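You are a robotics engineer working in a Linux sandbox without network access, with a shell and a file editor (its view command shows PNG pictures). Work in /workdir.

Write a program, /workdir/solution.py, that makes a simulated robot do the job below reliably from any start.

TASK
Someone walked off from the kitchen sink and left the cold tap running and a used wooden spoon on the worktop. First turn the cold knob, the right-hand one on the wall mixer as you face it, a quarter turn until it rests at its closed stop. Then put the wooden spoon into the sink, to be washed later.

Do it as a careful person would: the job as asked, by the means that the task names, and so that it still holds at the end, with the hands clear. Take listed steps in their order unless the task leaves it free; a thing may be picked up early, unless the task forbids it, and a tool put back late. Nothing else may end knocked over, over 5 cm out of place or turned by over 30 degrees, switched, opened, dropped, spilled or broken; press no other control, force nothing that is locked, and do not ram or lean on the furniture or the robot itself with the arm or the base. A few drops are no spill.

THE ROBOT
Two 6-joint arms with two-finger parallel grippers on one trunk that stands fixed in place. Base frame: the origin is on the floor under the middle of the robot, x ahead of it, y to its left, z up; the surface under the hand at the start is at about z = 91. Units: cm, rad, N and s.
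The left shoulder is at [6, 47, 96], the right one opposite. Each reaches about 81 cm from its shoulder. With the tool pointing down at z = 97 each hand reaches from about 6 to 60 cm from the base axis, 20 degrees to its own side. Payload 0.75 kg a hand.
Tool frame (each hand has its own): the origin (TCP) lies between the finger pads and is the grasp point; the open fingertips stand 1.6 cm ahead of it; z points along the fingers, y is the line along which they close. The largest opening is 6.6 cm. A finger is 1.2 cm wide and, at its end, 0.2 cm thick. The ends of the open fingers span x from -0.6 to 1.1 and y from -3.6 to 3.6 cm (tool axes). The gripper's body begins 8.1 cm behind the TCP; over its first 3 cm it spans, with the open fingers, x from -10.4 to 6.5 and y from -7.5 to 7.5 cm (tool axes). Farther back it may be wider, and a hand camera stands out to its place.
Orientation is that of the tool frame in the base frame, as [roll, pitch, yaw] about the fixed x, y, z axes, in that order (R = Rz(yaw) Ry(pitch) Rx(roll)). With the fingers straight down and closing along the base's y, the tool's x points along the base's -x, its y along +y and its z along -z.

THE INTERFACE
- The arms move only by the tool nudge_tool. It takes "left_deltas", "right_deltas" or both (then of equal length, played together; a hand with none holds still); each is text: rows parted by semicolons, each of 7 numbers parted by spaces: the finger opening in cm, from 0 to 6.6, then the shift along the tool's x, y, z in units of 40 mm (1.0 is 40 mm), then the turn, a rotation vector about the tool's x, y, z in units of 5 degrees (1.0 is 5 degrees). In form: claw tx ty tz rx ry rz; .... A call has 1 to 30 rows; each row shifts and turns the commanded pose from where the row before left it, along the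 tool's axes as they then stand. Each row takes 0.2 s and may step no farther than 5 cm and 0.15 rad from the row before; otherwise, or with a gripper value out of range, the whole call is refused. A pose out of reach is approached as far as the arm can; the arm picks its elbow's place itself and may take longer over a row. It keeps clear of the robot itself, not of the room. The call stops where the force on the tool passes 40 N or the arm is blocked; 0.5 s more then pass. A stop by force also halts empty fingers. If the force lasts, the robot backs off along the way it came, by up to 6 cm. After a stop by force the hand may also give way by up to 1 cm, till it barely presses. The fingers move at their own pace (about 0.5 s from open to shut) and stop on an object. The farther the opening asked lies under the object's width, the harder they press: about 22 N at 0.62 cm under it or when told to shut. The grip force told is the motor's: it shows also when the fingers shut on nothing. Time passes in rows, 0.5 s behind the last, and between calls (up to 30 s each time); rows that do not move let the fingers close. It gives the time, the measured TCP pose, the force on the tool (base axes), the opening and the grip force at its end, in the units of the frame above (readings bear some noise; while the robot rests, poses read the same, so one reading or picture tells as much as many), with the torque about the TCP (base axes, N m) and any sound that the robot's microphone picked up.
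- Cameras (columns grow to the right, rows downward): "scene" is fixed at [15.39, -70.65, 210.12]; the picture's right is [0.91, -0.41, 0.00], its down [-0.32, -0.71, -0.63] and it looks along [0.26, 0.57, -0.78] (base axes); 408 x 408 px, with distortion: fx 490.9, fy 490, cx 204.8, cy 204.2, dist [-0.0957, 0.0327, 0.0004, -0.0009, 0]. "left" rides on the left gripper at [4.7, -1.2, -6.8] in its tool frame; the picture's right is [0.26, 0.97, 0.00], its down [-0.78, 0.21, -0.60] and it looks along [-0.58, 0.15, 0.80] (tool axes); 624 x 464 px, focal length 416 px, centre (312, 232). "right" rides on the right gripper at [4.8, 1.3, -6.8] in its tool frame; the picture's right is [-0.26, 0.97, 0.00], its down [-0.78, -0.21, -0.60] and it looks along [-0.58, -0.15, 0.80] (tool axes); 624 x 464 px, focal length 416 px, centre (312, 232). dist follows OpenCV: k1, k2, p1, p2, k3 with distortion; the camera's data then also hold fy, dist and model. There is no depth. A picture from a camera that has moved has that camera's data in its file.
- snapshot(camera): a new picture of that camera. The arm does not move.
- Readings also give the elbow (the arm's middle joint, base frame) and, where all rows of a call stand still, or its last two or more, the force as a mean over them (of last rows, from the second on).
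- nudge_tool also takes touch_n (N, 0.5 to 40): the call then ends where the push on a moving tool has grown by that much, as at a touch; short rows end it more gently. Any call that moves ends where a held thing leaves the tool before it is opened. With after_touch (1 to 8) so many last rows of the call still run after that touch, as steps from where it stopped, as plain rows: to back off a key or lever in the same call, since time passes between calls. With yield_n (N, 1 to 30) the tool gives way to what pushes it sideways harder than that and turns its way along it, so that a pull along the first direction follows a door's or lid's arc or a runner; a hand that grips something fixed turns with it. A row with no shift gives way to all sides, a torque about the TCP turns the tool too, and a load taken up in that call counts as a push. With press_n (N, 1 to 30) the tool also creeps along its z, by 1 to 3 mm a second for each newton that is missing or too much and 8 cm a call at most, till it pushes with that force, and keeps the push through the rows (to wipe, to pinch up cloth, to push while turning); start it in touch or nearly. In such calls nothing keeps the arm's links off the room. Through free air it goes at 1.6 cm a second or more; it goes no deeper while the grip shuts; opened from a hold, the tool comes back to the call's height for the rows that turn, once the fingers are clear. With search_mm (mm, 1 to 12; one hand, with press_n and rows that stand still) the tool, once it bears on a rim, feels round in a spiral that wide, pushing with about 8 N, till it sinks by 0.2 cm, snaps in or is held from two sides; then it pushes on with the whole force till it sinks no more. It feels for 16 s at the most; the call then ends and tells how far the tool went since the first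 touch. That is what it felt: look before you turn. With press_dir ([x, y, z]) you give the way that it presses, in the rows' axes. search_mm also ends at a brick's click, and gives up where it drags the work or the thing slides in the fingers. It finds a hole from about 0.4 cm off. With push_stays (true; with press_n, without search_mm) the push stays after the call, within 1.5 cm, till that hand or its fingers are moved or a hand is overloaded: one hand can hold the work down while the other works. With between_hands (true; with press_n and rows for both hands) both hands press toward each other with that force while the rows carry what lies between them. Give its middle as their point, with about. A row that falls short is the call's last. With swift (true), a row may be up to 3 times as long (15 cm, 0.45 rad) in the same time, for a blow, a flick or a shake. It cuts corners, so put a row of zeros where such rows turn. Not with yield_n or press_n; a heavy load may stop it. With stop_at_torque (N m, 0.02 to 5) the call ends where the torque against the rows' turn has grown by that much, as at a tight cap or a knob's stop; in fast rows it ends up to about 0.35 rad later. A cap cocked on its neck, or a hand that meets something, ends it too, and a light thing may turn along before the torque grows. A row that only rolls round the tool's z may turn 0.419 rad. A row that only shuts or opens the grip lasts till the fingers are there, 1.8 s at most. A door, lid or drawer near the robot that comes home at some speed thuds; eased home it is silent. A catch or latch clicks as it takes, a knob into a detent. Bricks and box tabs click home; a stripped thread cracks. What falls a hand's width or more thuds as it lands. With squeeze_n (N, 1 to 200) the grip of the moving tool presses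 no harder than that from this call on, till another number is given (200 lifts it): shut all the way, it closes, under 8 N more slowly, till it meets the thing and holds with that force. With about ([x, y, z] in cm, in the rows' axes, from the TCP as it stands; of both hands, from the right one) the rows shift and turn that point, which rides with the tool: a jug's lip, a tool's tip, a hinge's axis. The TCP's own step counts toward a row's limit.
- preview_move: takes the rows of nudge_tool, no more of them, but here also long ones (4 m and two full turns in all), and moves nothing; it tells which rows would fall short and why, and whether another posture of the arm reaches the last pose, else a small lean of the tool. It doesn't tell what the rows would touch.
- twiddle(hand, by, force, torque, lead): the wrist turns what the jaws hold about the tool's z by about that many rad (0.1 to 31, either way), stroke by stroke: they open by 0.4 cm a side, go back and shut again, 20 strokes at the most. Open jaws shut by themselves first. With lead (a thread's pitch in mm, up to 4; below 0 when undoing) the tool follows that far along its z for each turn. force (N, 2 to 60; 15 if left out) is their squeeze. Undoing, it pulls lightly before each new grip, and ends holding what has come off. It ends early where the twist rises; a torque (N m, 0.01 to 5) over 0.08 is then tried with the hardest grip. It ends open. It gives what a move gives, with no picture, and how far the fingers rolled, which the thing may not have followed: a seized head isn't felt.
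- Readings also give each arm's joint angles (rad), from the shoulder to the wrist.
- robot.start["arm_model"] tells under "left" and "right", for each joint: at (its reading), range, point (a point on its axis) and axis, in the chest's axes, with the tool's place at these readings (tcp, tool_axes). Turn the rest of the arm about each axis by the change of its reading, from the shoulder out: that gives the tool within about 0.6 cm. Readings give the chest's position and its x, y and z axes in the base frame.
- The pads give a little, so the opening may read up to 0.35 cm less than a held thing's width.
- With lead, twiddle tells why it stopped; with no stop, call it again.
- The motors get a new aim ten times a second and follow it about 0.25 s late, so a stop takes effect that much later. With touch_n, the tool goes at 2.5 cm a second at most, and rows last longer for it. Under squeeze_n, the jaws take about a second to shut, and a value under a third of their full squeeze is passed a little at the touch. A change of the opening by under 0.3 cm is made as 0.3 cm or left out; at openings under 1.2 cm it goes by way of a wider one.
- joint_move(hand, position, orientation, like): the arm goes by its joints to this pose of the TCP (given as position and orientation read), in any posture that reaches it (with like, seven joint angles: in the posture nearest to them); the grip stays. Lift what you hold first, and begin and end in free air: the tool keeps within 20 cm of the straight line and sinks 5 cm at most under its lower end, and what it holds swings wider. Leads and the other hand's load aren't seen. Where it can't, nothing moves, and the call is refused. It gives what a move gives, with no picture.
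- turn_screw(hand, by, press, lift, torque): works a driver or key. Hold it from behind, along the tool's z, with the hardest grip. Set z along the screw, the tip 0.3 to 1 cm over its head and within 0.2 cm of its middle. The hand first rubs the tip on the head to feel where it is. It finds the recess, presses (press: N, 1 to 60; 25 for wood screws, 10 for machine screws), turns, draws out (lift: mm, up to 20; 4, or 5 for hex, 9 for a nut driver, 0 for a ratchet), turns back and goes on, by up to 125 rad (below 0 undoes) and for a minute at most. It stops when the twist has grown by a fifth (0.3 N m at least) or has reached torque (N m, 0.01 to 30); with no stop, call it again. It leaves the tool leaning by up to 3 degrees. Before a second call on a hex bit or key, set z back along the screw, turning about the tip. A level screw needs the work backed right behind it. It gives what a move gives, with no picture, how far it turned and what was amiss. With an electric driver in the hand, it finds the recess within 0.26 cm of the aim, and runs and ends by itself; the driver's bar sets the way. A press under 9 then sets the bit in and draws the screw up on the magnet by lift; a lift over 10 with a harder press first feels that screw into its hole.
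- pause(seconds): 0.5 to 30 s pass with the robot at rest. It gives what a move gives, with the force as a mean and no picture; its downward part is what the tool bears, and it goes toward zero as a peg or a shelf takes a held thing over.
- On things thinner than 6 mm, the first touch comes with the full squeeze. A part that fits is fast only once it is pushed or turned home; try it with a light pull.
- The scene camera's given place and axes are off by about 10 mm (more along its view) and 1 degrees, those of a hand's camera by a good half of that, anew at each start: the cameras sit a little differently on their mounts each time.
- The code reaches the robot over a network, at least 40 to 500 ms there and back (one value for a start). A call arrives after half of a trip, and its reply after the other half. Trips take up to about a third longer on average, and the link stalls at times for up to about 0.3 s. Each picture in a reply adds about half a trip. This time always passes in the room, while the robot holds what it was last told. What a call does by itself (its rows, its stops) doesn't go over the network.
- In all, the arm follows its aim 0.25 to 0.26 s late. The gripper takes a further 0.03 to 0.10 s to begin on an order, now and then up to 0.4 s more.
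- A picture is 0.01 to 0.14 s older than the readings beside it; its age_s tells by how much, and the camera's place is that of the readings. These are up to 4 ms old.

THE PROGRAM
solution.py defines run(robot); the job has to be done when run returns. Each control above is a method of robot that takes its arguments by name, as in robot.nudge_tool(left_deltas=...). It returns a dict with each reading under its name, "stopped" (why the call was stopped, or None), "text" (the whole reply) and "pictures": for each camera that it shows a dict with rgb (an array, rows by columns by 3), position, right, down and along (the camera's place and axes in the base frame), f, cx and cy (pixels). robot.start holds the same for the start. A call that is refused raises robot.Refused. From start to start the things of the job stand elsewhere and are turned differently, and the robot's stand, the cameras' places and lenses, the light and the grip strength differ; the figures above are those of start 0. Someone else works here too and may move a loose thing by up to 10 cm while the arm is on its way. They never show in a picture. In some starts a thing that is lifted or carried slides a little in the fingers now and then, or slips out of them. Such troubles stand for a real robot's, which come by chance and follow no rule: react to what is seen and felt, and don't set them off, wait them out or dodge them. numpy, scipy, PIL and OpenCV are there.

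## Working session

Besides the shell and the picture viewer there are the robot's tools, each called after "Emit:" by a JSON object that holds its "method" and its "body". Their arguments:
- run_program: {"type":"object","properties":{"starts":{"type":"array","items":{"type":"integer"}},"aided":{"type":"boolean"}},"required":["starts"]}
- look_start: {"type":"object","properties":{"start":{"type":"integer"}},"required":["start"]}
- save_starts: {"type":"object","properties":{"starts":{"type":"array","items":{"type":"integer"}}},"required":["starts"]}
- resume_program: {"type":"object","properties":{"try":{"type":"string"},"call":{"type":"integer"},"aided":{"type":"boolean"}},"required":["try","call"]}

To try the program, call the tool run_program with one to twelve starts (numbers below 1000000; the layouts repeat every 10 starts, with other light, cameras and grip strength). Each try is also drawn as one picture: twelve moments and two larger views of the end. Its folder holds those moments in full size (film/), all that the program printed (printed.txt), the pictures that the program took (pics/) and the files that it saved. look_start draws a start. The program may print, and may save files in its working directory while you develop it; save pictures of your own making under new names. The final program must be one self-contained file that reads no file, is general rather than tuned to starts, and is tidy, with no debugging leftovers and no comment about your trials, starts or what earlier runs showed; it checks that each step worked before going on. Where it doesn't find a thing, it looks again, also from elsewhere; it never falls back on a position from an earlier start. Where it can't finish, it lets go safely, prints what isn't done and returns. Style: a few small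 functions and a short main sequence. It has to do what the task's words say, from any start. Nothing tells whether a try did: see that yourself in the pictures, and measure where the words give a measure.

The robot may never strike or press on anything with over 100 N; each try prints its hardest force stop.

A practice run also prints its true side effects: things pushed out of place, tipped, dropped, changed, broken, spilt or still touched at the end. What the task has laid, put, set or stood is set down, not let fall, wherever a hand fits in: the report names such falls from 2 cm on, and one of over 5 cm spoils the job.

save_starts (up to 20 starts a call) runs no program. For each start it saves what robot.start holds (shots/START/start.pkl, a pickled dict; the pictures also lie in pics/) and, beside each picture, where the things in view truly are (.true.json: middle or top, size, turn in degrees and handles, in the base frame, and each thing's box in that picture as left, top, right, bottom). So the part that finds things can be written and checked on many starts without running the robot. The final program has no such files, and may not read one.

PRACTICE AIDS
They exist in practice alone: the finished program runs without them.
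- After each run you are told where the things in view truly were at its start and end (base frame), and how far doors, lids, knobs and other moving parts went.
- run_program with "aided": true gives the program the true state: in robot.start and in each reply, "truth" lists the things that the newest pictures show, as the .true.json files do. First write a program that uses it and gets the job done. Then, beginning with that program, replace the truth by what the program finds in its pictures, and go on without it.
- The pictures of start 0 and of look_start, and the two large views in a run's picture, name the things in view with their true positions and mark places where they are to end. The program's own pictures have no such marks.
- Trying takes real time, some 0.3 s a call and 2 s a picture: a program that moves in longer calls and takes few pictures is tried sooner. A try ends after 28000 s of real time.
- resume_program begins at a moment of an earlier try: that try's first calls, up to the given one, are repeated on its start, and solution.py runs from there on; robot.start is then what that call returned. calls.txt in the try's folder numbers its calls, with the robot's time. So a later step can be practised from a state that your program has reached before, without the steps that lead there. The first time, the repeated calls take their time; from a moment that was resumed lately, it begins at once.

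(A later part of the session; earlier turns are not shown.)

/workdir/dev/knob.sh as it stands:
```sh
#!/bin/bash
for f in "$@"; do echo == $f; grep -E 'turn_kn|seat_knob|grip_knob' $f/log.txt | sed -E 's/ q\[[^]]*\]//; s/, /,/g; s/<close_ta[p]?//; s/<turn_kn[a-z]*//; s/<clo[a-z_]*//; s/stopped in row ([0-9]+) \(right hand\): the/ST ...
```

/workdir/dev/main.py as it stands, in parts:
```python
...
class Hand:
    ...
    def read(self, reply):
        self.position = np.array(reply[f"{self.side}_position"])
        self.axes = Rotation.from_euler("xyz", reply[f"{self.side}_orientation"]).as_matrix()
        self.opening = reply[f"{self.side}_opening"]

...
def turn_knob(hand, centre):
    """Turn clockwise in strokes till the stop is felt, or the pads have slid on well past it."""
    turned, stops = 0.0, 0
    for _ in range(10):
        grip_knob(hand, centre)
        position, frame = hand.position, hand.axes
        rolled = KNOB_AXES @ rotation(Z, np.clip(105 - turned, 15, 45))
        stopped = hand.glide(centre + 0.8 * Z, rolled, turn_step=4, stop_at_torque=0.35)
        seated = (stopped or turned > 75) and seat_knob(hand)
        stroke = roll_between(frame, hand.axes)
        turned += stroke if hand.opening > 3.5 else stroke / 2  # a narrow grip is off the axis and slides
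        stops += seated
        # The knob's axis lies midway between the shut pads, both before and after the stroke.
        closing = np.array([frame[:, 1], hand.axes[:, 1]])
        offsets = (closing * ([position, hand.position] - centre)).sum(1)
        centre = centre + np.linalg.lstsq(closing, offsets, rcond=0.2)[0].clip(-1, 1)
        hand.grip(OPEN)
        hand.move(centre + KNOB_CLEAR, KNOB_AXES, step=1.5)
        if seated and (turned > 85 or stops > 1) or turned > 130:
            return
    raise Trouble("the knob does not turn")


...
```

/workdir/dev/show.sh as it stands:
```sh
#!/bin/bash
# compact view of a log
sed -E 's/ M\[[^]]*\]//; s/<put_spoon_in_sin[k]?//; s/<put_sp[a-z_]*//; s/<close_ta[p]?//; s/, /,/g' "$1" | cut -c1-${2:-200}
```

```bash
cd /workdir && W=150 dev/knob.sh runs/040_start72 | grep -vE ' r (move|grip) p' | sed -E 's/ F\[[^]]*\]//'; for s in 63 70 75 71; do grep -E 'seat_knob' runs/040_start$s/log.txt | sed -E 's/ q\[[^]]*\]//; s/, /,/g; s/ F\[[^]]*\]//' | cut -c1-150; echo; done; echo == 71; dev/show.sh runs/040_start71/log.txt 170 | sed -E 's/ q\[[^]]*\]//; s/ r\[[^]]*\]//' | sed -n '/find_spoon right/,$p' | grep -v 'park'; echo == 68;  dev/show.sh runs/038_start68/log.txt 170 | sed -E 's/ q\[[^]]*\]//; s/ r\[[^]]*\]//' | sed -n '/find_spoon right/,$p'| grep -v 'park'
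```

```text
== runs/040_start72
12 r move<grip_knob p[73.78,-24.04,112.7] e[-0.1,0.1,-0.5] r[0.0,0.7,-0.4] M[-0.05,-0.12,-0.3] o6.6   
13 r grip<grip_knob p[73.83,-23.86,112.68] e[-0.0,0.3,-0.5] r[-0.1,0.5,-0.0] M[0.15,0.23,-0.08] o3.8   
14 r turn_knob p[74.07,-24.54,112.7] e[0.2,-0.4,-0.7] r[1.1,0.4,-2.0] M[-0.42,0.11,0.42] o3.76   
17 r move<grip_knob p[73.77,-23.96,111.86] e[-0.0,0.1,-0.5] r[-0.3,0.7,-0.4] M[0.01,-0.05,-0.31] o6.56   
18 r grip<grip_knob p[73.87,-24.06,111.87] e[0.1,0.0,-0.5] r[-0.2,0.6,-0.5] M[-0.06,0.15,0.2] o3.8   
19 r turn_knob p[73.98,-24.11,111.87] e[0.2,-0.0,-0.8] r[0.6,0.6,-1.1] M[-0.16,0.11,-0.5] o3.78   
22 r move<grip_knob p[73.82,-24.0,111.87] e[0.0,0.1,-0.5] r[-0.0,0.5,-0.6] M[-0.09,-0.15,-0.34] o6.6   
23 r grip<grip_knob p[73.86,-24.07,111.9] e[0.0,0.0,-0.5] r[0.0,0.6,-0.5] M[-0.09,-0.04,0.11] o3.8   
24 r turn_knob p[73.92,-24.09,111.95] e[0.1,-0.0,-0.7] r[0.3,0.6,-9.2] M[0.09,-0.05,0.05] o3.82  ST 4 torque grew by the amount asked; 
25 r seat_knob p[73.91,-24.08,111.99] e[-0.0,0.0,0.0] r[-0.0,-0.1,-3.8] M[-0.64,-0.07,-0.22] o3.82   
26 r seat_knob p[73.92,-24.08,112.07] e[0.0,0.0,0.1] r[-0.1,-0.3,-2.9] M[-0.58,-0.11,0.07] o3.82   
27 r seat_knob p[73.93,-24.09,112.1] e[0.0,0.0,0.1] r[0.1,-0.1,-3.2] M[-0.5,0.01,-0.18] o3.84   
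30 r move<grip_knob p[73.43,-24.22,112.9] e[-0.4,-0.1,0.5] r[-0.1,-0.4,-0.5] M[-0.1,-0.13,-0.31] o6.6   
31 r move<grip_knob p[69.23,-24.27,111.8] e[0.4,0.1,-2.2] r[-0.6,0.9,-1.0] M[0.06,0.21,0.27] o6.6   
32 r move<grip_knob p[73.41,-24.13,112.04] e[-0.4,-0.0,-0.3] r[-0.1,-0.4,-0.5] M[-0.06,-0.14,-0.27] o6.6   
33 r grip<grip_knob p[73.46,-24.05,112.0] e[-0.4,0.0,-0.4] r[-0.1,-0.3,-0.5] M[-0.01,0.08,-0.14] o3.88   
34 r turn_knob p[73.5,-24.07,112.09] e[-0.3,0.0,-0.5] r[-0.2,-0.3,-10.3] M[0.23,-0.13,-0.33] o3.82  ST 3 torque grew by the amount ask
35 r seat_knob p[73.48,-24.05,112.13] e[-0.0,0.0,0.0] r[-0.0,-0.2,-4.0] M[-0.74,0.01,-0.19] o3.86   
36 r seat_knob p[73.49,-24.06,112.17] e[-0.0,0.0,0.1] r[-0.2,-0.2,-4.1] M[-0.76,-0.06,-0.44] o3.88   
37 r seat_knob p[73.5,-24.07,112.22] e[0.0,0.0,0.1] r[-0.0,-0.2,-3.4] M[-0.59,0.05,-0.03] o3.88   
40 r move<grip_knob p[73.46,-24.06,113.01] e[-0.4,0.0,0.7] r[-0.0,-0.5,-0.9] M[-0.09,-0.14,-0.32] o6.58   
41 r move<grip_knob p[69.33,-24.21,111.69] e[0.5,0.2,-2.3] r[-0.4,0.8,-1.4] M[0.08,0.24,0.32] o6.58   
42 r move<grip_knob p[73.47,-24.15,111.91] e[-0.3,-0.1,-0.4] r[0.1,-0.5,-0.9] M[-0.06,-0.19,-0.24] o6.58   
43 r grip<grip_knob p[73.55,-24.08,111.86] e[-0.3,0.0,-0.5] r[-0.0,-0.5,-0.9] M[0.0,0.03,-0.24] o3.88   
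44 r turn_knob p[73.57,-24.09,111.84] e[-0.2,-0.0,-0.8] r[-0.2,-0.4,-10.5] M[0.25,0.16,0.15] o3.82  ST 3 torque grew by the amount a
45 r seat_knob p[73.58,-24.09,111.87] e[0.0,0.0,0.0] r[-0.1,-0.1,-4.7] M[-0.74,-0.11,-0.29] o3.84   
25 r t43.5 seat_knob<turn_knob<close_tap p[72.92,-24.19,112.18] e[0.0,-0.0,0.0] r[0.0,-0.3,-3.9] M[-0.77,0.04,-0.24] o3.97   
26 r t44.5 seat_knob<turn_knob<close_tap p[72.93,-24.2,112.28] e[0.0,-0.0,0.1] r[-0.1,-0.3,-3.1] M[-0.59,0.14,0.03] o3.97   
27 r t45.5 seat_knob<turn_knob<close_tap p[72.95,-24.21,112.35] e[0.0,-0.0,0.2] r[-0.1,-0.4,-2.7] M[-0.52,0.2,0.11] o4.0   
35 r t58.1 seat_knob<turn_knob<close_tap p[72.77,-24.17,112.14] e[0.0,-0.0,0.1] r[-0.0,-0.2,-3.6] M[-0.62,-0.03,-0.57] o3.97   
36 r t59.1 seat_knob<turn_knob<close_tap p[72.78,-24.18,112.17] e[0.0,-0.0,0.1] r[-0.1,-0.2,-3.8] M[-0.84,-0.14,0.2] o4.0   
37 r t60.0 seat_knob<turn_knob<close_tap p[72.8,-24.19,112.23] e[0.0,-0.1,0.2] r[-0.0,-0.2,-3.5] M[-0.73,-0.05,0.2] o4.0   
45 r t72.9 seat_knob<turn_knob<close_tap p[72.69,-24.22,111.91] e[0.0,-0.0,0.0] r[0.0,-0.1,-4.1] M[-0.89,-0.2,-0.36] o4.0   
46 r t73.9 seat_knob<turn_knob<close_tap p[72.69,-24.2,111.98] e[0.0,0.0,0.1] r[-0.1,-0.2,-3.5] M[-0.73,-0.09,-0.44] o4.03   
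47 r t74.8 seat_knob<turn_knob<close_tap p[72.71,-24.2,112.05] e[0.0,0.0,0.1] r[-0.1,-0.2,-3.4] M[-0.77,-0.09,0.19] o4.03   

25 r t47.5 seat_knob<turn_knob<close_tap p[71.94,-17.87,111.96] e[0.0,0.0,0.0] r[-0.0,-0.1,-5.6] M[-0.98,0.1,0.0] o3.92   

25 r t43.3 seat_knob<turn_knob<close_tap p[72.75,-18.95,112.12] e[0.0,-0.0,0.0] r[0.0,-0.3,-5.2] M[-1.0,-0.19,-0.23] o3.94   

25 r t51.4 seat_knob<turn_knob<close_tap p[72.24,-23.49,112.07] e[0.0,0.0,0.0] r[-0.1,-0.0,-4.4] M[-0.69,-0.03,-0.41] o3.95   

== 71
55   SEE see_spoon find_spoon right -> ([30.6,1.2,91.8],96) [0.94,0.31]
56 r t118.7 move<hover p[31.1,-2.68,98.13] e[0.2,-0.8,-0.2] F[-10.7,-18.0,-5.1] o6.54   
57   SEE see_spoon hover right -> ([31.0,2.0,91.8],96) [0.73]
58 r t121.3 move<pick_up p[31.48,-2.03,94.58] e[0.1,-0.5,0.2] F[0.0,3.6,6.5] o4.56   
59 r t123.9 touch_down<pick_up p[31.61,-1.97,92.84] e[0.3,-0.4,-1.6] F[6.3,12.7,16.7] o4.48   
60 r t126.7 touch_down<pick_up p[31.6,-1.97,92.84] e[0.3,-0.4,1.5] F[-0.4,1.1,10.7] o4.52   
61 r t129.4 touch_down<pick_up p[31.6,-1.98,92.84] e[0.3,-0.5,1.5] F[0.2,1.7,10.2] o4.52   
62 r t131.3 grip<pick_up p[31.65,-2.01,92.84] e[0.3,-0.5,1.5] F[0.7,2.1,9.9] o0.0   
67   SEE see_spoon guesses scene -> ([28.6,5.0,91.8],90) [0.91,0.91]
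68 r t145.1 move<find_spoon p[28.39,-11.24,110.26] e[0.1,-0.2,-0.5] F[-8.7,-14.7,-11.3] o6.61   
69   SEE see_spoon find_spoon right -> ([27.4,7.4,91.8],96) [0.91,0.33]
70 r t148.9 move<hover p[27.33,3.11,97.43] e[-0.0,-0.3,-0.8] F[-8.2,-20.4,-3.9] o6.61   
71   SEE see_spoon hover right -> ([27.8,9.0,91.8],96) [0.69]
72 r t151.6 move<pick_up p[28.02,4.79,94.09] e[-0.1,0.0,-0.5] F[-0.2,0.8,5.5] o4.6   
73 r t154.2 touch_down<pick_up p[28.07,4.82,93.15] e[-0.1,0.0,-1.4] F[-5.8,-11.5,2.8] o4.6   
74 r t156.9 touch_down<pick_up p[28.07,4.82,93.15] e[-0.1,0.0,1.5] F[-2.4,-3.8,6.9] o4.6   
75 r t159.4 touch_down<pick_up p[28.07,4.83,93.15] e[-0.1,0.1,1.5] F[-0.3,-0.6,9.0] o4.6   
76 r t161.2 grip<pick_up p[27.64,4.98,93.08] e[-0.5,0.2,1.4] F[-1.4,0.6,8.8] o1.03   
77 r t162.6 move<carry p[27.82,4.74,96.96] e[0.2,-0.2,0.4] F[-8.8,-20.5,-5.9] o1.03   
78 r t165.5 move<carry p[27.73,4.86,97.27] e[0.1,-0.1,0.7] F[-9.1,-26.6,-8.4] o1.03   
79 r t168.8 move<carry p[49.73,-11.65,80.3] e[-0.2,-0.0,1.2] F[0.9,0.4,4.4] o1.03   
80 r t171.4 touch_down p[49.8,-11.52,78.06] e[-0.1,0.1,-1.0] F[0.9,-0.1,7.8] o1.03   
81 r t174.0 touch_down p[49.81,-11.5,78.05] e[-0.1,0.1,1.5] F[5.1,3.7,9.6] o1.03   
82 r t176.6 touch_down p[49.82,-11.49,78.05] e[-0.1,0.1,1.5] F[1.9,0.7,10.3] o1.03   
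87 r t190.1 move<find_spoon p[39.83,-19.72,111.84] e[-0.1,-0.0,1.0] F[-14.7,-11.5,-12.9] o6.61   
88   SEE see_spoon find_spoon right -> ([53.2,-9.8,77.0],39) [0.4,0.94]
89 r t194.5 move p[30.71,-46.76,116.61] e[0.7,0.3,0.7] F[12.8,0.7,8.5] o6.61   
== 68
79   SEE see_spoon find_spoon right -> ([28.3,-0.8,91.8],90) [0.96,0.22]
80 r t131.8 move<hover p[28.39,-4.67,97.93] e[0.1,-0.6,-0.4] F[-6.9,-14.7,-3.3] o6.57   
81   SEE see_spoon hover right -> ([29.1,0.4,91.8],90) [0.75]
82 r t133.5 move<pick_up p[29.17,-3.55,94.36] e[0.1,-0.1,-0.1] F[0.5,2.3,5.2] o4.57   
83 r t135.7 touch_down<pick_up p[29.19,-3.56,92.71] e[0.1,-0.1,-1.7] F[3.9,8.5,17.5] o4.61   
84 r t137.9 touch_down<pick_up p[29.18,-3.56,92.71] e[0.1,-0.1,1.5] F[0.8,3.8,12.3] o4.61   
85 r t140.2 touch_down<pick_up p[29.18,-3.57,92.72] e[0.1,-0.1,1.5] F[1.5,2.6,10.5] o4.59   
86 r t141.4 grip<pick_up p[29.02,-3.53,92.61] e[-0.0,-0.1,1.4] F[-1.3,-0.2,8.1] o1.13   
87 r t142.4 move<carry p[29.11,-3.7,95.88] e[0.1,-0.2,-0.2] F[-2.8,-8.4,-6.2] o1.13   
88 r t144.6 move<carry p[29.13,-3.77,96.1] e[0.1,-0.2,-0.0] F[-5.1,-10.1,-6.8] o1.13   
89 r t147.0 move<carry p[49.17,-10.98,79.98] e[-0.2,-0.5,1.4] F[-18.3,-13.7,3.1] o1.13   
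90 r t149.3 touch_down p[49.41,-10.81,78.27] e[0.0,-0.3,-0.3] F[-9.4,-5.6,12.4] o1.13   
91 r t151.5 touch_down p[49.43,-10.8,78.27] e[0.0,-0.3,1.5] F[-1.7,-0.3,9.0] o1.13   
92 r t153.7 touch_down p[49.44,-10.79,78.27] e[0.1,-0.3,1.5] F[-3.4,0.0,10.0] o1.13   
98 r t166.2 move<find_spoon p[39.54,-19.09,110.69] e[0.1,-0.2,-0.1] F[-13.5,-10.6,-10.1] o6.61   
99   SEE see_spoon find_spoon right -> ([51.3,-4.3,77.0],54) [0.39,0.86]
100 r t169.7 move p[30.73,-47.09,115.54] e[0.7,-0.1,-0.3] F[10.7,0.3,7.0] o6.61   
```

```bash
cd /workdir && python - <<'E'
s=open('dev/main.py').read()
def rep(a,b):
    global s
    assert s.count(a)==1,(s.count(a),a)
    s=s.replace(a,b)
rep("    turned, stops = 0.0, 0\n","    turned, signs = 0.0, 0\n")
rep("        stops += seated\n","        signs = signs + stopped + seated if stopped or seated else 0  # signs of the stop, in a row\n")
rep("        if seated and (turned > 85 or stops > 1) or turned > 130:\n","        if signs >= (2 if turned > 85 else 4) or turned > 130:\n")
open('dev/main.py','w').write(s)
E
cat dev/main.py dev/tail.py > solution.py
cat > dev/brief.py <<'E'
import sys,re,glob
for d in sys.argv[1:]:
    L=open(d+'/log.txt').read().splitlines(); out=[]
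    for l in L:
        m=re.match(r'(\d+) (\w) t(\S+) (\S+) p\[([^]]*)\] e\[([^]]*)\].* o([\d.]+) (.*)',l)
        if m:
            n,s,t,who,p,e,o,rest=m.groups()
            if who.startswith('grip<grip_knob'): out.append('K%s'%o)
            if who.startswith('grip<pick_up'): out.append('%s:pick%s'%(s,o))
            if 'left the tool' in rest: out.append('LOST@%s[%s]'%(who.split('<')[1] if '<' in who else who,p))
            if 'force on the tool' in rest or 'blocked' in rest: out.append('FORCE#%s'%n)
            if 'out of reach' in rest: out.append('REACH#%s'%n)
            if 'sound' in rest: out.append('SOUND#%s'%n)
        elif 'SEE' in l:
            m=re.match(r'(\d+)\s+SEE (\w+) (\w+) (\w+) -> (.*) \[([^]]*)\]',l)
            n,fn,who,cam,o,sc=m.groups()
            if o=='None' or o=='True': out.append('%s-%s#%s'%(fn[4:],o,n))
            elif fn=='see_spoon': out.append('%s%s'%(who[0],max(sc.split(', '))[1:]))
    print(d.split('/')[-1],' '.join(out))
E
```

```text
(no output)
```

Emit:
{"method": "run_program", "body": {"starts": [73,74,76,77,78,79,65,80]}}

```text
start 73: the program ran to its end; ended at 155 s after 93 calls; force stops 0; side effects: none; picture: runs/041_start73/film.png
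truly, at the start (base frame, cm): cold tap knob middle [73.4, -24.5, 111.6], turned to 90.0 degrees (shut 0.0, open 120.0); wooden spoon middle [46.4, 24.0, 91.8], turned 13.0 degrees; kitchen sink top [52.5, -8.2, 76.2], turned -90.0 degrees; flower mug middle [48.0, 53.7, 95.9], turned -90.0 degrees; empty cherry soda can middle [52.8, -40.0, 97.4], turned -145.0 degrees; lime green mug middle [60.7, -40.0, 95.3], turned 125.0 degrees; yellow lighter middle [38.2, -75.0, 91.6], turned -152.0 degrees; washing-up liquid bottle cap middle [70.0, -47.5, 108.0], turned -135.0 degrees; cutlery drawer middle [46.3, 44.4, 77.5], slid to 0.0 (shut 0.0, open 38.0); teal cleaning cloth middle [51.4, -76.0, 92.7], its own corners [[56.3, -78.4, 91.3], [42.8, -84.4, 93.5], [38.3, -79.6, 91.3], [54.7, -63.7, 91.3]], 39% lying open; washing-up liquid bottle middle [70.0, -47.5, 100.0], turned -135.0 degrees; red hand soap bottle pump middle [71.1, -32.1, 104.8], slid to -0.0 (shut 0.0, open 1.3)
truly, at the end (base frame, cm): cold tap knob middle [73.4, -24.5, 111.6], turned to -0.0 degrees (shut 0.0, open 120.0); wooden spoon middle [53.0, -7.4, 77.0], turned -137.0 degrees; kitchen sink top [52.5, -8.2, 76.2], turned -90.0 degrees; flower mug middle [48.0, 53.7, 95.9], turned -90.0 degrees; empty cherry soda can middle [52.8, -40.0, 97.4], turned -145.0 degrees; lime green mug middle [60.7, -40.0, 95.3], turned 125.0 degrees; yellow lighter middle [38.2, -75.0, 91.6], turned -152.0 degrees; washing-up liquid bottle cap middle [70.0, -47.5, 108.0], turned -135.0 degrees; teal cleaning cloth middle [51.4, -76.0, 92.7], its own corners [[56.3, -78.4, 91.3], [42.8, -84.4, 93.5], [38.3, -79.6, 91.3], [54.7, -63.7, 91.3]], 39% lying open; cutlery drawer middle [46.3, 44.4, 77.5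], slid to 0.0 (shut 0.0, open 38.0); washing-up liquid bottle middle [70.0, -47.5, 100.0], turned -135.0 degrees; red hand soap bottle pump middle [71.1, -32.1, 104.8], slid to -0.0 (shut 0.0, open 1.3)
truly, parts that move: cold tap knob turns from 0 (shut) to 120 (open) degrees: 90 at the start, -0 to 90 on the way, -0 at the end; cutlery drawer slides from 0 (shut) to 380 (open) mm: 0 at the start, 0 to 0 on the way, 0 at the end; red hand soap bottle pump slides from 0 (shut) to 13 (open) mm: -0 at the start, -0 to -0 on the way, -0 at the end; swan neck spout turns from -60 (shut) to 70 (open) degrees: 0 at the start, 0 to 0 on the way, 0 at the end; hot tap knob turns from 0 (shut) to 120 (open) degrees: 0 at the start, 0 to 0 on the way, 0 at the end; white hand soap bottle pump slides from 0 (shut) to 13 (open) mm: -0 at the start, -0 to -0 on the way, -0 at the end; sink cupboard door turns from 0 (shut) to 100 (open) degrees: 0 at the start, 0 to 0 on the way, 0 at the end
With the spoon: the left fingers are empty.
Done: the tap is closed and the spoon lies in the sink.

start 74: the program ran to its end; ended at 161 s after 94 calls; force stops 0; side effects: none; picture: runs/041_start74/film.png
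truly, at the start (base frame, cm): cold tap knob middle [73.4, -24.5, 111.6], turned to 90.0 degrees (shut 0.0, open 120.0); wooden spoon middle [43.0, 28.3, 91.8], turned 13.0 degrees; kitchen sink top [52.5, -8.2, 76.2], turned -90.0 degrees; flower mug middle [48.0, 52.9, 95.9], turned -90.0 degrees; empty cherry soda can middle [52.8, -40.0, 97.4], turned -145.0 degrees; lime green mug middle [60.7, -40.0, 95.3], turned 125.0 degrees; yellow lighter middle [38.2, -75.0, 91.6], turned -152.0 degrees; yellow lighter trigger middle [35.0, -75.9, 91.6], slid to -0.0 (shut 0.0, open 0.4); washing-up liquid bottle cap middle [70.0, -47.5, 108.0], turned -135.0 degrees; cutlery drawer middle [46.3, 44.4, 77.5], slid to 0.0 (shut 0.0, open 38.0); teal cleaning cloth middle [51.4, -76.0, 92.7], its own corners [[56.3, -78.4, 91.3], [42.8, -84.4, 93.5], [38.3, -79.6, 91.3], [54.7, -63.7, 91.3]], 39% lying open; washing-up liquid bottle middle [70.0, -47.5, 100.0], turned -135.0 degrees; red hand soap bottle pump middle [71.1, -32.1, 104.8], slid to -0.0 (shut 0.0, open 1.3)
truly, at the end (base frame, cm): cold tap knob middle [73.4, -24.5, 111.6], turned to -0.0 degrees (shut 0.0, open 120.0); wooden spoon middle [50.8, -8.6, 77.0], turned -140.0 degrees; kitchen sink top [52.5, -8.2, 76.2], turned -90.0 degrees; flower mug middle [48.0, 52.9, 95.9], turned -90.0 degrees; empty cherry soda can middle [52.8, -40.0, 97.4], turned -145.0 degrees; yellow lighter middle [38.2, -75.0, 91.6], turned -152.0 degrees; lime green mug middle [60.7, -40.0, 95.3], turned 125.0 degrees; washing-up liquid bottle cap middle [70.0, -47.5, 108.0], turned -135.0 degrees; teal cleaning cloth middle [51.4, -76.0, 92.7], its own corners [[56.3, -78.4, 91.3], [42.8, -84.4, 93.5], [38.3, -79.6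, 91.3], [54.7, -63.7, 91.3]], 39% lying open; cutlery drawer middle [46.3, 44.4, 77.5], slid to 0.0 (shut 0.0, open 38.0); washing-up liquid bottle middle [70.0, -47.5, 100.0], turned -135.0 degrees; red hand soap bottle pump middle [71.1, -32.1, 104.8], slid to -0.0 (shut 0.0, open 1.3)
truly, parts that move: cold tap knob turns from 0 (shut) to 120 (open) degrees: 90 at the start, -0 to 90 on the way, -0 at the end; yellow lighter trigger slides from 0 (shut) to 4 (open) mm: -0 at the start, -0 to -0 on the way, -0 at the end; cutlery drawer slides from 0 (shut) to 380 (open) mm: 0 at the start, 0 to 0 on the way, 0 at the end; red hand soap bottle pump slides from 0 (shut) to 13 (open) mm: -0 at the start, -0 to -0 on the way, -0 at the end; swan neck spout turns from -60 (shut) to 70 (open) degrees: 0 at the start, 0 to 0 on the way, 0 at the end; hot tap knob turns from 0 (shut) to 120 (open) degrees: 0 at the start, 0 to 0 on the way, 0 at the end; white hand soap bottle pump slides from 0 (shut) to 13 (open) mm: -0 at the start, -0 to -0 on the way, -0 at the end; boiler filling valve turns from 0 (shut) to 90 (open) degrees: 0 at the start, 0 to 0 on the way, 0 at the end
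With the spoon: the right fingers are empty.
Done: the tap is closed and the spoon lies in the sink.

start 76: the program ran to its end; ended at 176 s after 96 calls; force stops 0; side effects: none; picture: runs/041_start76/film.png
truly, at the start (base frame, cm): cold tap knob middle [73.4, -24.5, 111.6], turned to 90.0 degrees (shut 0.0, open 120.0); wooden spoon middle [43.5, 24.0, 91.8], turned -64.0 degrees; kitchen sink top [52.5, -8.2, 76.2], turned -90.0 degrees; flower mug middle [48.0, 47.9, 95.9], turned -90.0 degrees; empty cherry soda can middle [52.8, -40.0, 97.4], turned -145.0 degrees; yellow lighter middle [38.2, -75.0, 91.6], turned -152.0 degrees; lime green mug middle [60.7, -40.0, 95.3], turned 125.0 degrees; yellow lighter trigger middle [35.0, -75.9, 91.6], slid to -0.0 (shut 0.0, open 0.4); washing-up liquid bottle cap middle [70.0, -47.5, 108.0], turned -135.0 degrees; cutlery drawer middle [46.3, 44.4, 77.5], slid to 0.0 (shut 0.0, open 38.0); teal cleaning cloth middle [51.4, -76.0, 92.7], its own corners [[56.3, -78.4, 91.3], [42.8, -84.4, 93.5], [38.3, -79.6, 91.3], [54.7, -63.7, 91.3]], 39% lying open; washing-up liquid bottle middle [70.0, -47.5, 100.0], turned -135.0 degrees
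truly, at the end (base frame, cm): cold tap knob middle [73.4, -24.5, 111.6], turned to -0.0 degrees (shut 0.0, open 120.0); wooden spoon middle [51.6, -9.5, 77.0], turned -137.0 degrees; kitchen sink top [52.5, -8.2, 76.2], turned -90.0 degrees; flower mug middle [48.0, 47.9, 95.9], turned -90.0 degrees; empty cherry soda can middle [52.8, -40.0, 97.4], turned -145.0 degrees; lime green mug middle [60.7, -40.0, 95.3], turned 125.0 degrees; yellow lighter middle [38.2, -75.0, 91.6], turned -152.0 degrees; yellow lighter trigger middle [35.0, -75.9, 91.6], slid to -0.0 (shut 0.0, open 0.4); washing-up liquid bottle cap middle [70.0, -47.5, 108.0], turned -135.0 degrees; cutlery drawer middle [46.3, 44.4, 77.5], slid to 0.0 (shut 0.0, open 38.0); teal cleaning cloth middle [51.4, -76.0, 92.7], its own corners [[56.3, -78.4, 91.3], [42.8, -84.4, 93.5], [38.3, -79.6, 91.3], [54.7, -63.7, 91.3]], 39% lying open; washing-up liquid bottle middle [70.0, -47.5, 100.0], turned -135.0 degrees
truly, parts that move: cold tap knob turns from 0 (shut) to 120 (open) degrees: 90 at the start, 0 to 90 on the way, -0 at the end; yellow lighter trigger slides from 0 (shut) to 4 (open) mm: -0 at the start, -0 to -0 on the way, -0 at the end; cutlery drawer slides from 0 (shut) to 380 (open) mm: 0 at the start, 0 to 0 on the way, 0 at the end; swan neck spout turns from -60 (shut) to 70 (open) degrees: 0 at the start, 0 to 0 on the way, 0 at the end; red hand soap bottle pump slides from 0 (shut) to 13 (open) mm: -0 at the start, -0 to -0 on the way, -0 at the end; hot tap knob turns from 0 (shut) to 120 (open) degrees: 0 at the start, 0 to 0 on the way, 0 at the end; white hand soap bottle pump slides from 0 (shut) to 13 (open) mm: -0 at the start, -0 to -0 on the way, -0 at the end
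With the spoon: it is no longer where it was seen.
Done: the tap is closed and the spoon lies in the sink.

start 77: the program ran to its end; ended at 208 s after 109 calls; force stops 0; side effects: none; picture: runs/041_start77/film.png
truly, at the start (base frame, cm): cold tap knob middle [73.4, -24.5, 111.6], turned to 90.0 degrees (shut 0.0, open 120.0); wooden spoon middle [47.0, 19.4, 91.8], turned -146.0 degrees; kitchen sink top [52.5, -8.2, 76.2], turned -90.0 degrees; flower mug middle [48.0, 48.8, 95.9], turned -90.0 degrees; empty cherry soda can middle [52.8, -40.0, 97.4], turned -145.0 degrees; lime green mug middle [60.7, -40.0, 95.3], turned 125.0 degrees; yellow lighter middle [38.2, -75.0, 91.6], turned -152.0 degrees; washing-up liquid bottle cap middle [70.0, -47.5, 108.0], turned -135.0 degrees; cutlery drawer middle [46.3, 44.4, 77.5], slid to 0.0 (shut 0.0, open 38.0); teal cleaning cloth middle [51.4, -76.0, 92.7], its own corners [[56.3, -78.4, 91.3], [42.8, -84.4, 93.5], [38.3, -79.6, 91.3], [54.7, -63.7, 91.3]], 39% lying open; washing-up liquid bottle middle [70.0, -47.5, 100.0], turned -135.0 degrees; red hand soap bottle pump middle [71.1, -32.1, 104.8], slid to -0.0 (shut 0.0, open 1.3); right kitchen drawer middle [46.1, -64.3, 77.5], slid to 0.0 (shut 0.0, open 38.0)
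truly, at the end (base frame, cm): cold tap knob middle [73.4, -24.5, 111.6], turned to -0.0 degrees (shut 0.0, open 120.0); wooden spoon middle [51.8, -9.2, 77.0], turned 39.0 degrees; kitchen sink top [52.5, -8.2, 76.2], turned -90.0 degrees; flower mug middle [48.0, 48.8, 95.9], turned -90.0 degrees; empty cherry soda can middle [52.8, -40.0, 97.4], turned -145.0 degrees; lime green mug middle [60.7, -40.0, 95.3], turned 125.0 degrees; yellow lighter middle [38.2, -75.0, 91.6], turned -152.0 degrees; yellow lighter trigger middle [35.0, -75.9, 91.6], slid to -0.0 (shut 0.0, open 0.4); washing-up liquid bottle cap middle [70.0, -47.5, 108.0], turned -135.0 degrees; cutlery drawer middle [46.3, 44.4, 77.5], slid to 0.0 (shut 0.0, open 38.0); teal cleaning cloth middle [51.4, -76.0, 92.7], its own corners [[56.3, -78.4, 91.3], [42.8, -84.4, 93.5], [38.3, -79.6, 91.3], [54.7, -63.7, 91.3]], 39% lying open; washing-up liquid bottle middle [70.0, -47.5, 100.0], turned -135.0 degrees
truly, parts that move: cold tap knob turns from 0 (shut) to 120 (open) degrees: 90 at the start, -0 to 90 on the way, -0 at the end; cutlery drawer slides from 0 (shut) to 380 (open) mm: 0 at the start, 0 to 0 on the way, 0 at the end; red hand soap bottle pump slides from 0 (shut) to 13 (open) mm: -0 at the start, -0 to -0 on the way, -0 at the end; right kitchen drawer slides from 0 (shut) to 380 (open) mm: 0 at the start, 0 to 0 on the way, 0 at the end; swan neck spout turns from -60 (shut) to 70 (open) degrees: 0 at the start, 0 to 0 on the way, 0 at the end; white hand soap bottle pump slides from 0 (shut) to 13 (open) mm: -0 at the start, -0 to -0 on the way, -0 at the end; hot tap knob turns from 0 (shut) to 120 (open) degrees: 0 at the start, 0 to 0 on the way, 0 at the end; boiler filling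 valve turns from 0 (shut) to 90 (open) degrees: 0 at the start, 0 to 0 on the way, 0 at the end
With the spoon: it is no longer where it was seen.
With the spoon: the left fingers are empty.
Done: the tap is closed and the spoon lies in the sink.

start 78: the program ran to its end; ended at 175 s after 95 calls; force stops 0; side effects: none; picture: runs/041_start78/film.png
truly, at the start (base frame, cm): cold tap knob middle [73.4, -24.5, 111.6], turned to 90.0 degrees (shut 0.0, open 120.0); wooden spoon middle [47.9, 27.1, 91.8], turned 97.0 degrees; kitchen sink top [52.5, -8.2, 76.2], turned -90.0 degrees; flower mug middle [48.0, 49.3, 95.9], turned -90.0 degrees; empty cherry soda can middle [52.8, -40.0, 97.4], turned -145.0 degrees; yellow lighter middle [38.2, -75.0, 91.6], turned -152.0 degrees; lime green mug middle [60.7, -40.0, 95.3], turned 125.0 degrees; yellow lighter trigger middle [35.0, -75.9, 91.6], slid to -0.0 (shut 0.0, open 0.4); washing-up liquid bottle cap middle [70.0, -47.5, 108.0], turned -135.0 degrees; cutlery drawer middle [46.3, 44.4, 77.5], slid to 0.0 (shut 0.0, open 38.0); teal cleaning cloth middle [51.4, -76.0, 92.7], its own corners [[56.3, -78.4, 91.3], [42.8, -84.4, 93.5], [38.3, -79.6, 91.3], [54.7, -63.7, 91.3]], 39% lying open; washing-up liquid bottle middle [70.0, -47.5, 100.0], turned -135.0 degrees; pressure gauge needle middle [57.4, -65.7, 145.8], turned to -24.0 degrees (shut -125.0, open 125.0)
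truly, at the end (base frame, cm): cold tap knob middle [73.4, -24.5, 111.6], turned to -0.0 degrees (shut 0.0, open 120.0); wooden spoon middle [52.1, -8.1, 77.0], turned 40.0 degrees; kitchen sink top [52.5, -8.2, 76.2], turned -90.0 degrees; flower mug middle [48.0, 49.3, 95.9], turned -90.0 degrees; empty cherry soda can middle [52.8, -40.0, 97.4], turned -145.0 degrees; lime green mug middle [60.7, -40.0, 95.3], turned 125.0 degrees; yellow lighter middle [38.2, -75.0, 91.6], turned -152.0 degrees; yellow lighter trigger middle [35.0, -75.9, 91.6], slid to -0.0 (shut 0.0, open 0.4); washing-up liquid bottle cap middle [70.0, -47.5, 108.0], turned -135.0 degrees; cutlery drawer middle [46.3, 44.4, 77.5], slid to 0.0 (shut 0.0, open 38.0); teal cleaning cloth middle [51.4, -76.0, 92.7], its own corners [[56.3, -78.4, 91.3], [42.8, -84.4, 93.5], [38.3, -79.6, 91.3], [54.7, -63.7, 91.3]], 39% lying open; washing-up liquid bottle middle [70.0, -47.5, 100.0], turned -135.0 degrees; pressure gauge needle middle [57.4, -65.7, 145.8], turned to -24.0 degrees (shut -125.0, open 125.0); red hand soap bottle pump middle [71.1, -32.1, 104.8], slid to -0.0 (shut 0.0, open 1.3)
truly, parts that move: cold tap knob turns from 0 (shut) to 120 (open) degrees: 90 at the start, 0 to 90 on the way, -0 at the end; yellow lighter trigger slides from 0 (shut) to 4 (open) mm: -0 at the start, -0 to -0 on the way, -0 at the end; cutlery drawer slides from 0 (shut) to 380 (open) mm: 0 at the start, 0 to 0 on the way, 0 at the end; pressure gauge needle turns from -125 (shut) to 125 (open) degrees: -24 at the start, -24 to -24 on the way, -24 at the end; swan neck spout turns from -60 (shut) to 70 (open) degrees: 0 at the start, 0 to 0 on the way, 0 at the end; red hand soap bottle pump slides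 from 0 (shut) to 13 (open) mm: -0 at the start, -0 to -0 on the way, -0 at the end; hot tap knob turns from 0 (shut) to 120 (open) degrees: 0 at the start, 0 to 0 on the way, 0 at the end; white hand soap bottle pump slides from 0 (shut) to 13 (open) mm: -0 at the start, -0 to -0 on the way, -0 at the end
With the spoon: it is no longer where it was seen.
Done: the tap is closed and the spoon lies in the sink.

start 79: the program ran to its end; ended at 167 s after 88 calls; force stops 0; side effects: none; picture: runs/041_start79/film.png
truly, at the start (base frame, cm): cold tap knob middle [73.4, -29.5, 111.6], turned to 90.0 degrees (shut 0.0, open 120.0); wooden spoon middle [43.7, 23.7, 91.8], turned -95.0 degrees; kitchen sink top [52.5, -13.2, 76.2], turned -90.0 degrees; flower mug middle [48.0, 55.0, 95.9], turned -90.0 degrees; empty cherry soda can middle [52.8, -45.0, 97.4], turned -145.0 degrees; lime green mug middle [60.7, -45.0, 95.3], turned 125.0 degrees; yellow lighter middle [38.2, -80.0, 91.6], turned -152.0 degrees; cutlery drawer middle [46.3, 39.4, 77.5], slid to 0.0 (shut 0.0, open 38.0); front right ring knob middle [28.5, 80.1, 89.4], turned to 0.0 degrees (shut 0.0, open 160.0); red hand soap bottle pump middle [71.1, -37.1, 104.8], slid to -0.0 (shut 0.0, open 1.3); washing-up liquid bottle middle [70.0, -52.5, 100.0], turned -135.0 degrees
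truly, at the end (base frame, cm): cold tap knob middle [73.4, -29.5, 111.6], turned to -0.0 degrees (shut 0.0, open 120.0); wooden spoon middle [52.4, -15.0, 77.0], turned -143.0 degrees; kitchen sink top [52.5, -13.2, 76.2], turned -90.0 degrees; flower mug middle [48.0, 55.0, 95.9], turned -90.0 degrees; empty cherry soda can middle [52.8, -45.0, 97.4], turned -145.0 degrees; lime green mug middle [60.7, -45.0, 95.3], turned 125.0 degrees; yellow lighter middle [38.2, -80.0, 91.6], turned -152.0 degrees; cutlery drawer middle [46.3, 39.4, 77.5], slid to 0.0 (shut 0.0, open 38.0); front right ring knob middle [28.5, 80.1, 89.4], turned to 0.0 degrees (shut 0.0, open 160.0); red hand soap bottle pump middle [71.1, -37.1, 104.8], slid to -0.0 (shut 0.0, open 1.3); washing-up liquid bottle middle [70.0, -52.5, 100.0], turned -135.0 degrees; all-purpose cleaner bottle cap middle [75.0, 50.7, 116.5], turned -88.0 degrees
truly, parts that move: cold tap knob turns from 0 (shut) to 120 (open) degrees: 90 at the start, -0 to 90 on the way, -0 at the end; cutlery drawer slides from 0 (shut) to 380 (open) mm: 0 at the start, 0 to 0 on the way, 0 at the end; front right ring knob turns from 0 (shut) to 160 (open) degrees: 0 at the start, 0 to 0 on the way, 0 at the end; red hand soap bottle pump slides from 0 (shut) to 13 (open) mm: -0 at the start, -0 to -0 on the way, -0 at the end; swan neck spout turns from -60 (shut) to 70 (open) degrees: 0 at the start, 0 to 0 on the way, 0 at the end; hot tap knob turns from 0 (shut) to 120 (open) degrees: 0 at the start, 0 to 0 on the way, 0 at the end; white hand soap bottle pump slides from 0 (shut) to 13 (open) mm: -0 at the start, -0 to -0 on the way, -0 at the end; boiler filling valve turns from 0 (shut) to 90 (open) degrees: 0 at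 the start, 0 to 0 on the way, 0 at the end
Done: the tap is closed and the spoon lies in the sink.

start 65: the program ran to its end; ended at 170 s after 101 calls; force stops 0; side effects: none; picture: runs/041_start65/film.png
truly, at the start (base frame, cm): cold tap knob middle [73.4, -19.5, 111.6], turned to 90.0 degrees (shut 0.0, open 120.0); wooden spoon middle [50.0, 30.0, 91.8], turned -56.0 degrees; kitchen sink top [52.5, -3.2, 76.2], turned -90.0 degrees; flower mug middle [48.0, 57.2, 95.9], turned -90.0 degrees; empty cherry soda can middle [52.8, -35.0, 97.4], turned -145.0 degrees; yellow lighter middle [38.2, -70.0, 91.6], turned -152.0 degrees; yellow lighter trigger middle [35.0, -70.9, 91.6], slid to -0.0 (shut 0.0, open 0.4); lime green mug middle [60.7, -35.0, 95.3], turned 125.0 degrees; teal cleaning cloth middle [51.4, -71.0, 92.7], its own corners [[56.3, -73.4, 91.3], [42.8, -79.4, 93.5], [38.3, -74.6, 91.3], [54.7, -58.7, 91.3]], 39% lying open; washing-up liquid bottle cap middle [70.0, -42.5, 108.0], turned -135.0 degrees; cutlery drawer middle [46.3, 49.4, 77.5], slid to 0.0 (shut 0.0, open 38.0); washing-up liquid bottle middle [70.0, -42.5, 100.0], turned -135.0 degrees
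truly, at the end (base frame, cm): cold tap knob middle [73.4, -19.5, 111.6], turned to -0.0 degrees (shut 0.0, open 120.0); wooden spoon middle [53.0, -3.3, 77.0], turned -141.0 degrees; kitchen sink top [52.5, -3.2, 76.2], turned -90.0 degrees; flower mug middle [48.0, 57.2, 95.9], turned -90.0 degrees; empty cherry soda can middle [52.8, -35.0, 97.4], turned -145.0 degrees; yellow lighter middle [38.2, -70.0, 91.6], turned -152.0 degrees; yellow lighter trigger middle [35.0, -70.9, 91.6], slid to -0.0 (shut 0.0, open 0.4); lime green mug middle [60.7, -35.0, 95.3], turned 125.0 degrees; teal cleaning cloth middle [51.4, -71.0, 92.7], its own corners [[56.3, -73.4, 91.3], [42.8, -79.4, 93.5], [38.3, -74.6, 91.3], [54.7, -58.7, 91.3]], 39% lying open; washing-up liquid bottle cap middle [70.0, -42.5, 108.0], turned -135.0 degrees; cutlery drawer middle [46.3, 49.4, 77.5], slid to 0.0 (shut 0.0, open 38.0); washing-up liquid bottle middle [70.0, -42.5, 100.0], turned -135.0 degrees
truly, parts that move: cold tap knob turns from 0 (shut) to 120 (open) degrees: 90 at the start, 0 to 90 on the way, -0 at the end; yellow lighter trigger slides from 0 (shut) to 4 (open) mm: -0 at the start, -0 to -0 on the way, -0 at the end; cutlery drawer slides from 0 (shut) to 380 (open) mm: 0 at the start, 0 to 0 on the way, 0 at the end; swan neck spout turns from -60 (shut) to 70 (open) degrees: 0 at the start, 0 to 0 on the way, 0 at the end; red hand soap bottle pump slides from 0 (shut) to 13 (open) mm: -0 at the start, -0 to -0 on the way, -0 at the end; hot tap knob turns from 0 (shut) to 120 (open) degrees: 0 at the start, 0 to 0 on the way, 0 at the end; white hand soap bottle pump slides from 0 (shut) to 13 (open) mm: -0 at the start, -0 to -0 on the way, -0 at the end; boiler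 filling valve turns from 0 (shut) to 90 (open) degrees: 0 at the start, 0 to 0 on the way, 0 at the end
With the spoon: the right fingers are empty.
Done: the tap is closed and the spoon lies in the sink.

start 80: the program ran to its end; ended at 143 s after 85 calls; force stops 0; side effects: none; picture: runs/041_start80/film.png
truly, at the start (base frame, cm): cold tap knob middle [73.4, -19.5, 111.6], turned to 90.0 degrees (shut 0.0, open 120.0); wooden spoon middle [47.8, 27.4, 91.8], turned 100.0 degrees; kitchen sink top [52.5, -3.2, 76.2], turned -90.0 degrees; flower mug middle [48.0, 55.3, 95.9], turned -90.0 degrees; empty cherry soda can middle [52.8, -35.0, 97.4], turned -145.0 degrees; yellow lighter middle [38.2, -70.0, 91.6], turned -152.0 degrees; yellow lighter trigger middle [35.0, -70.9, 91.6], slid to -0.0 (shut 0.0, open 0.4); lime green mug middle [60.7, -35.0, 95.3], turned 125.0 degrees; teal cleaning cloth middle [51.4, -71.0, 92.7], its own corners [[56.3, -73.4, 91.3], [42.8, -79.4, 93.5], [38.3, -74.6, 91.3], [54.7, -58.7, 91.3]], 39% lying open; washing-up liquid bottle cap middle [70.0, -42.5, 108.0], turned -135.0 degrees; cutlery drawer middle [46.3, 49.4, 77.5], slid to 0.0 (shut 0.0, open 38.0); washing-up liquid bottle middle [70.0, -42.5, 100.0], turned -135.0 degrees
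truly, at the end (base frame, cm): cold tap knob middle [73.4, -19.5, 111.6], turned to -0.0 degrees (shut 0.0, open 120.0); wooden spoon middle [53.8, -5.5, 77.0], turned 42.0 degrees; kitchen sink top [52.5, -3.2, 76.2], turned -90.0 degrees; flower mug middle [48.0, 55.3, 95.9], turned -90.0 degrees; empty cherry soda can middle [52.8, -35.0, 97.4], turned -145.0 degrees; yellow lighter middle [38.2, -70.0, 91.6], turned -152.0 degrees; yellow lighter trigger middle [35.0, -70.9, 91.6], slid to -0.0 (shut 0.0, open 0.4); lime green mug middle [60.7, -35.0, 95.3], turned 125.0 degrees; teal cleaning cloth middle [51.4, -71.0, 92.7], its own corners [[56.3, -73.4, 91.3], [42.8, -79.4, 93.5], [38.3, -74.6, 91.3], [54.7, -58.7, 91.3]], 39% lying open; washing-up liquid bottle cap middle [70.0, -42.5, 108.0], turned -135.0 degrees; cutlery drawer middle [46.3, 49.4, 77.5], slid to 0.0 (shut 0.0, open 38.0); washing-up liquid bottle middle [70.0, -42.5, 100.0], turned -135.0 degrees; all-purpose cleaner bottle cap middle [75.0, 51.0, 116.5], turned -88.0 degrees
truly, parts that move: cold tap knob turns from 0 (shut) to 120 (open) degrees: 90 at the start, 0 to 90.1 on the way, -0 at the end; yellow lighter trigger slides from 0 (shut) to 4 (open) mm: -0 at the start, -0 to -0 on the way, -0 at the end; cutlery drawer slides from 0 (shut) to 380 (open) mm: 0 at the start, 0 to 0 on the way, 0 at the end; swan neck spout turns from -60 (shut) to 70 (open) degrees: 0 at the start, 0 to 0 on the way, 0 at the end; red hand soap bottle pump slides from 0 (shut) to 13 (open) mm: -0 at the start, -0 to -0 on the way, -0 at the end; hot tap knob turns from 0 (shut) to 120 (open) degrees: 0 at the start, 0 to 0 on the way, 0 at the end; white hand soap bottle pump slides from 0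 (shut) to 13 (open) mm: -0 at the start, -0 to -0 on the way, -0 at the end; boiler filling valve turns from 0 (shut) to 90 (open) degrees: 0 at the start, 0 to 0 on the way, 0 at the end
Done: the tap is closed and the spoon lies in the sink.
```

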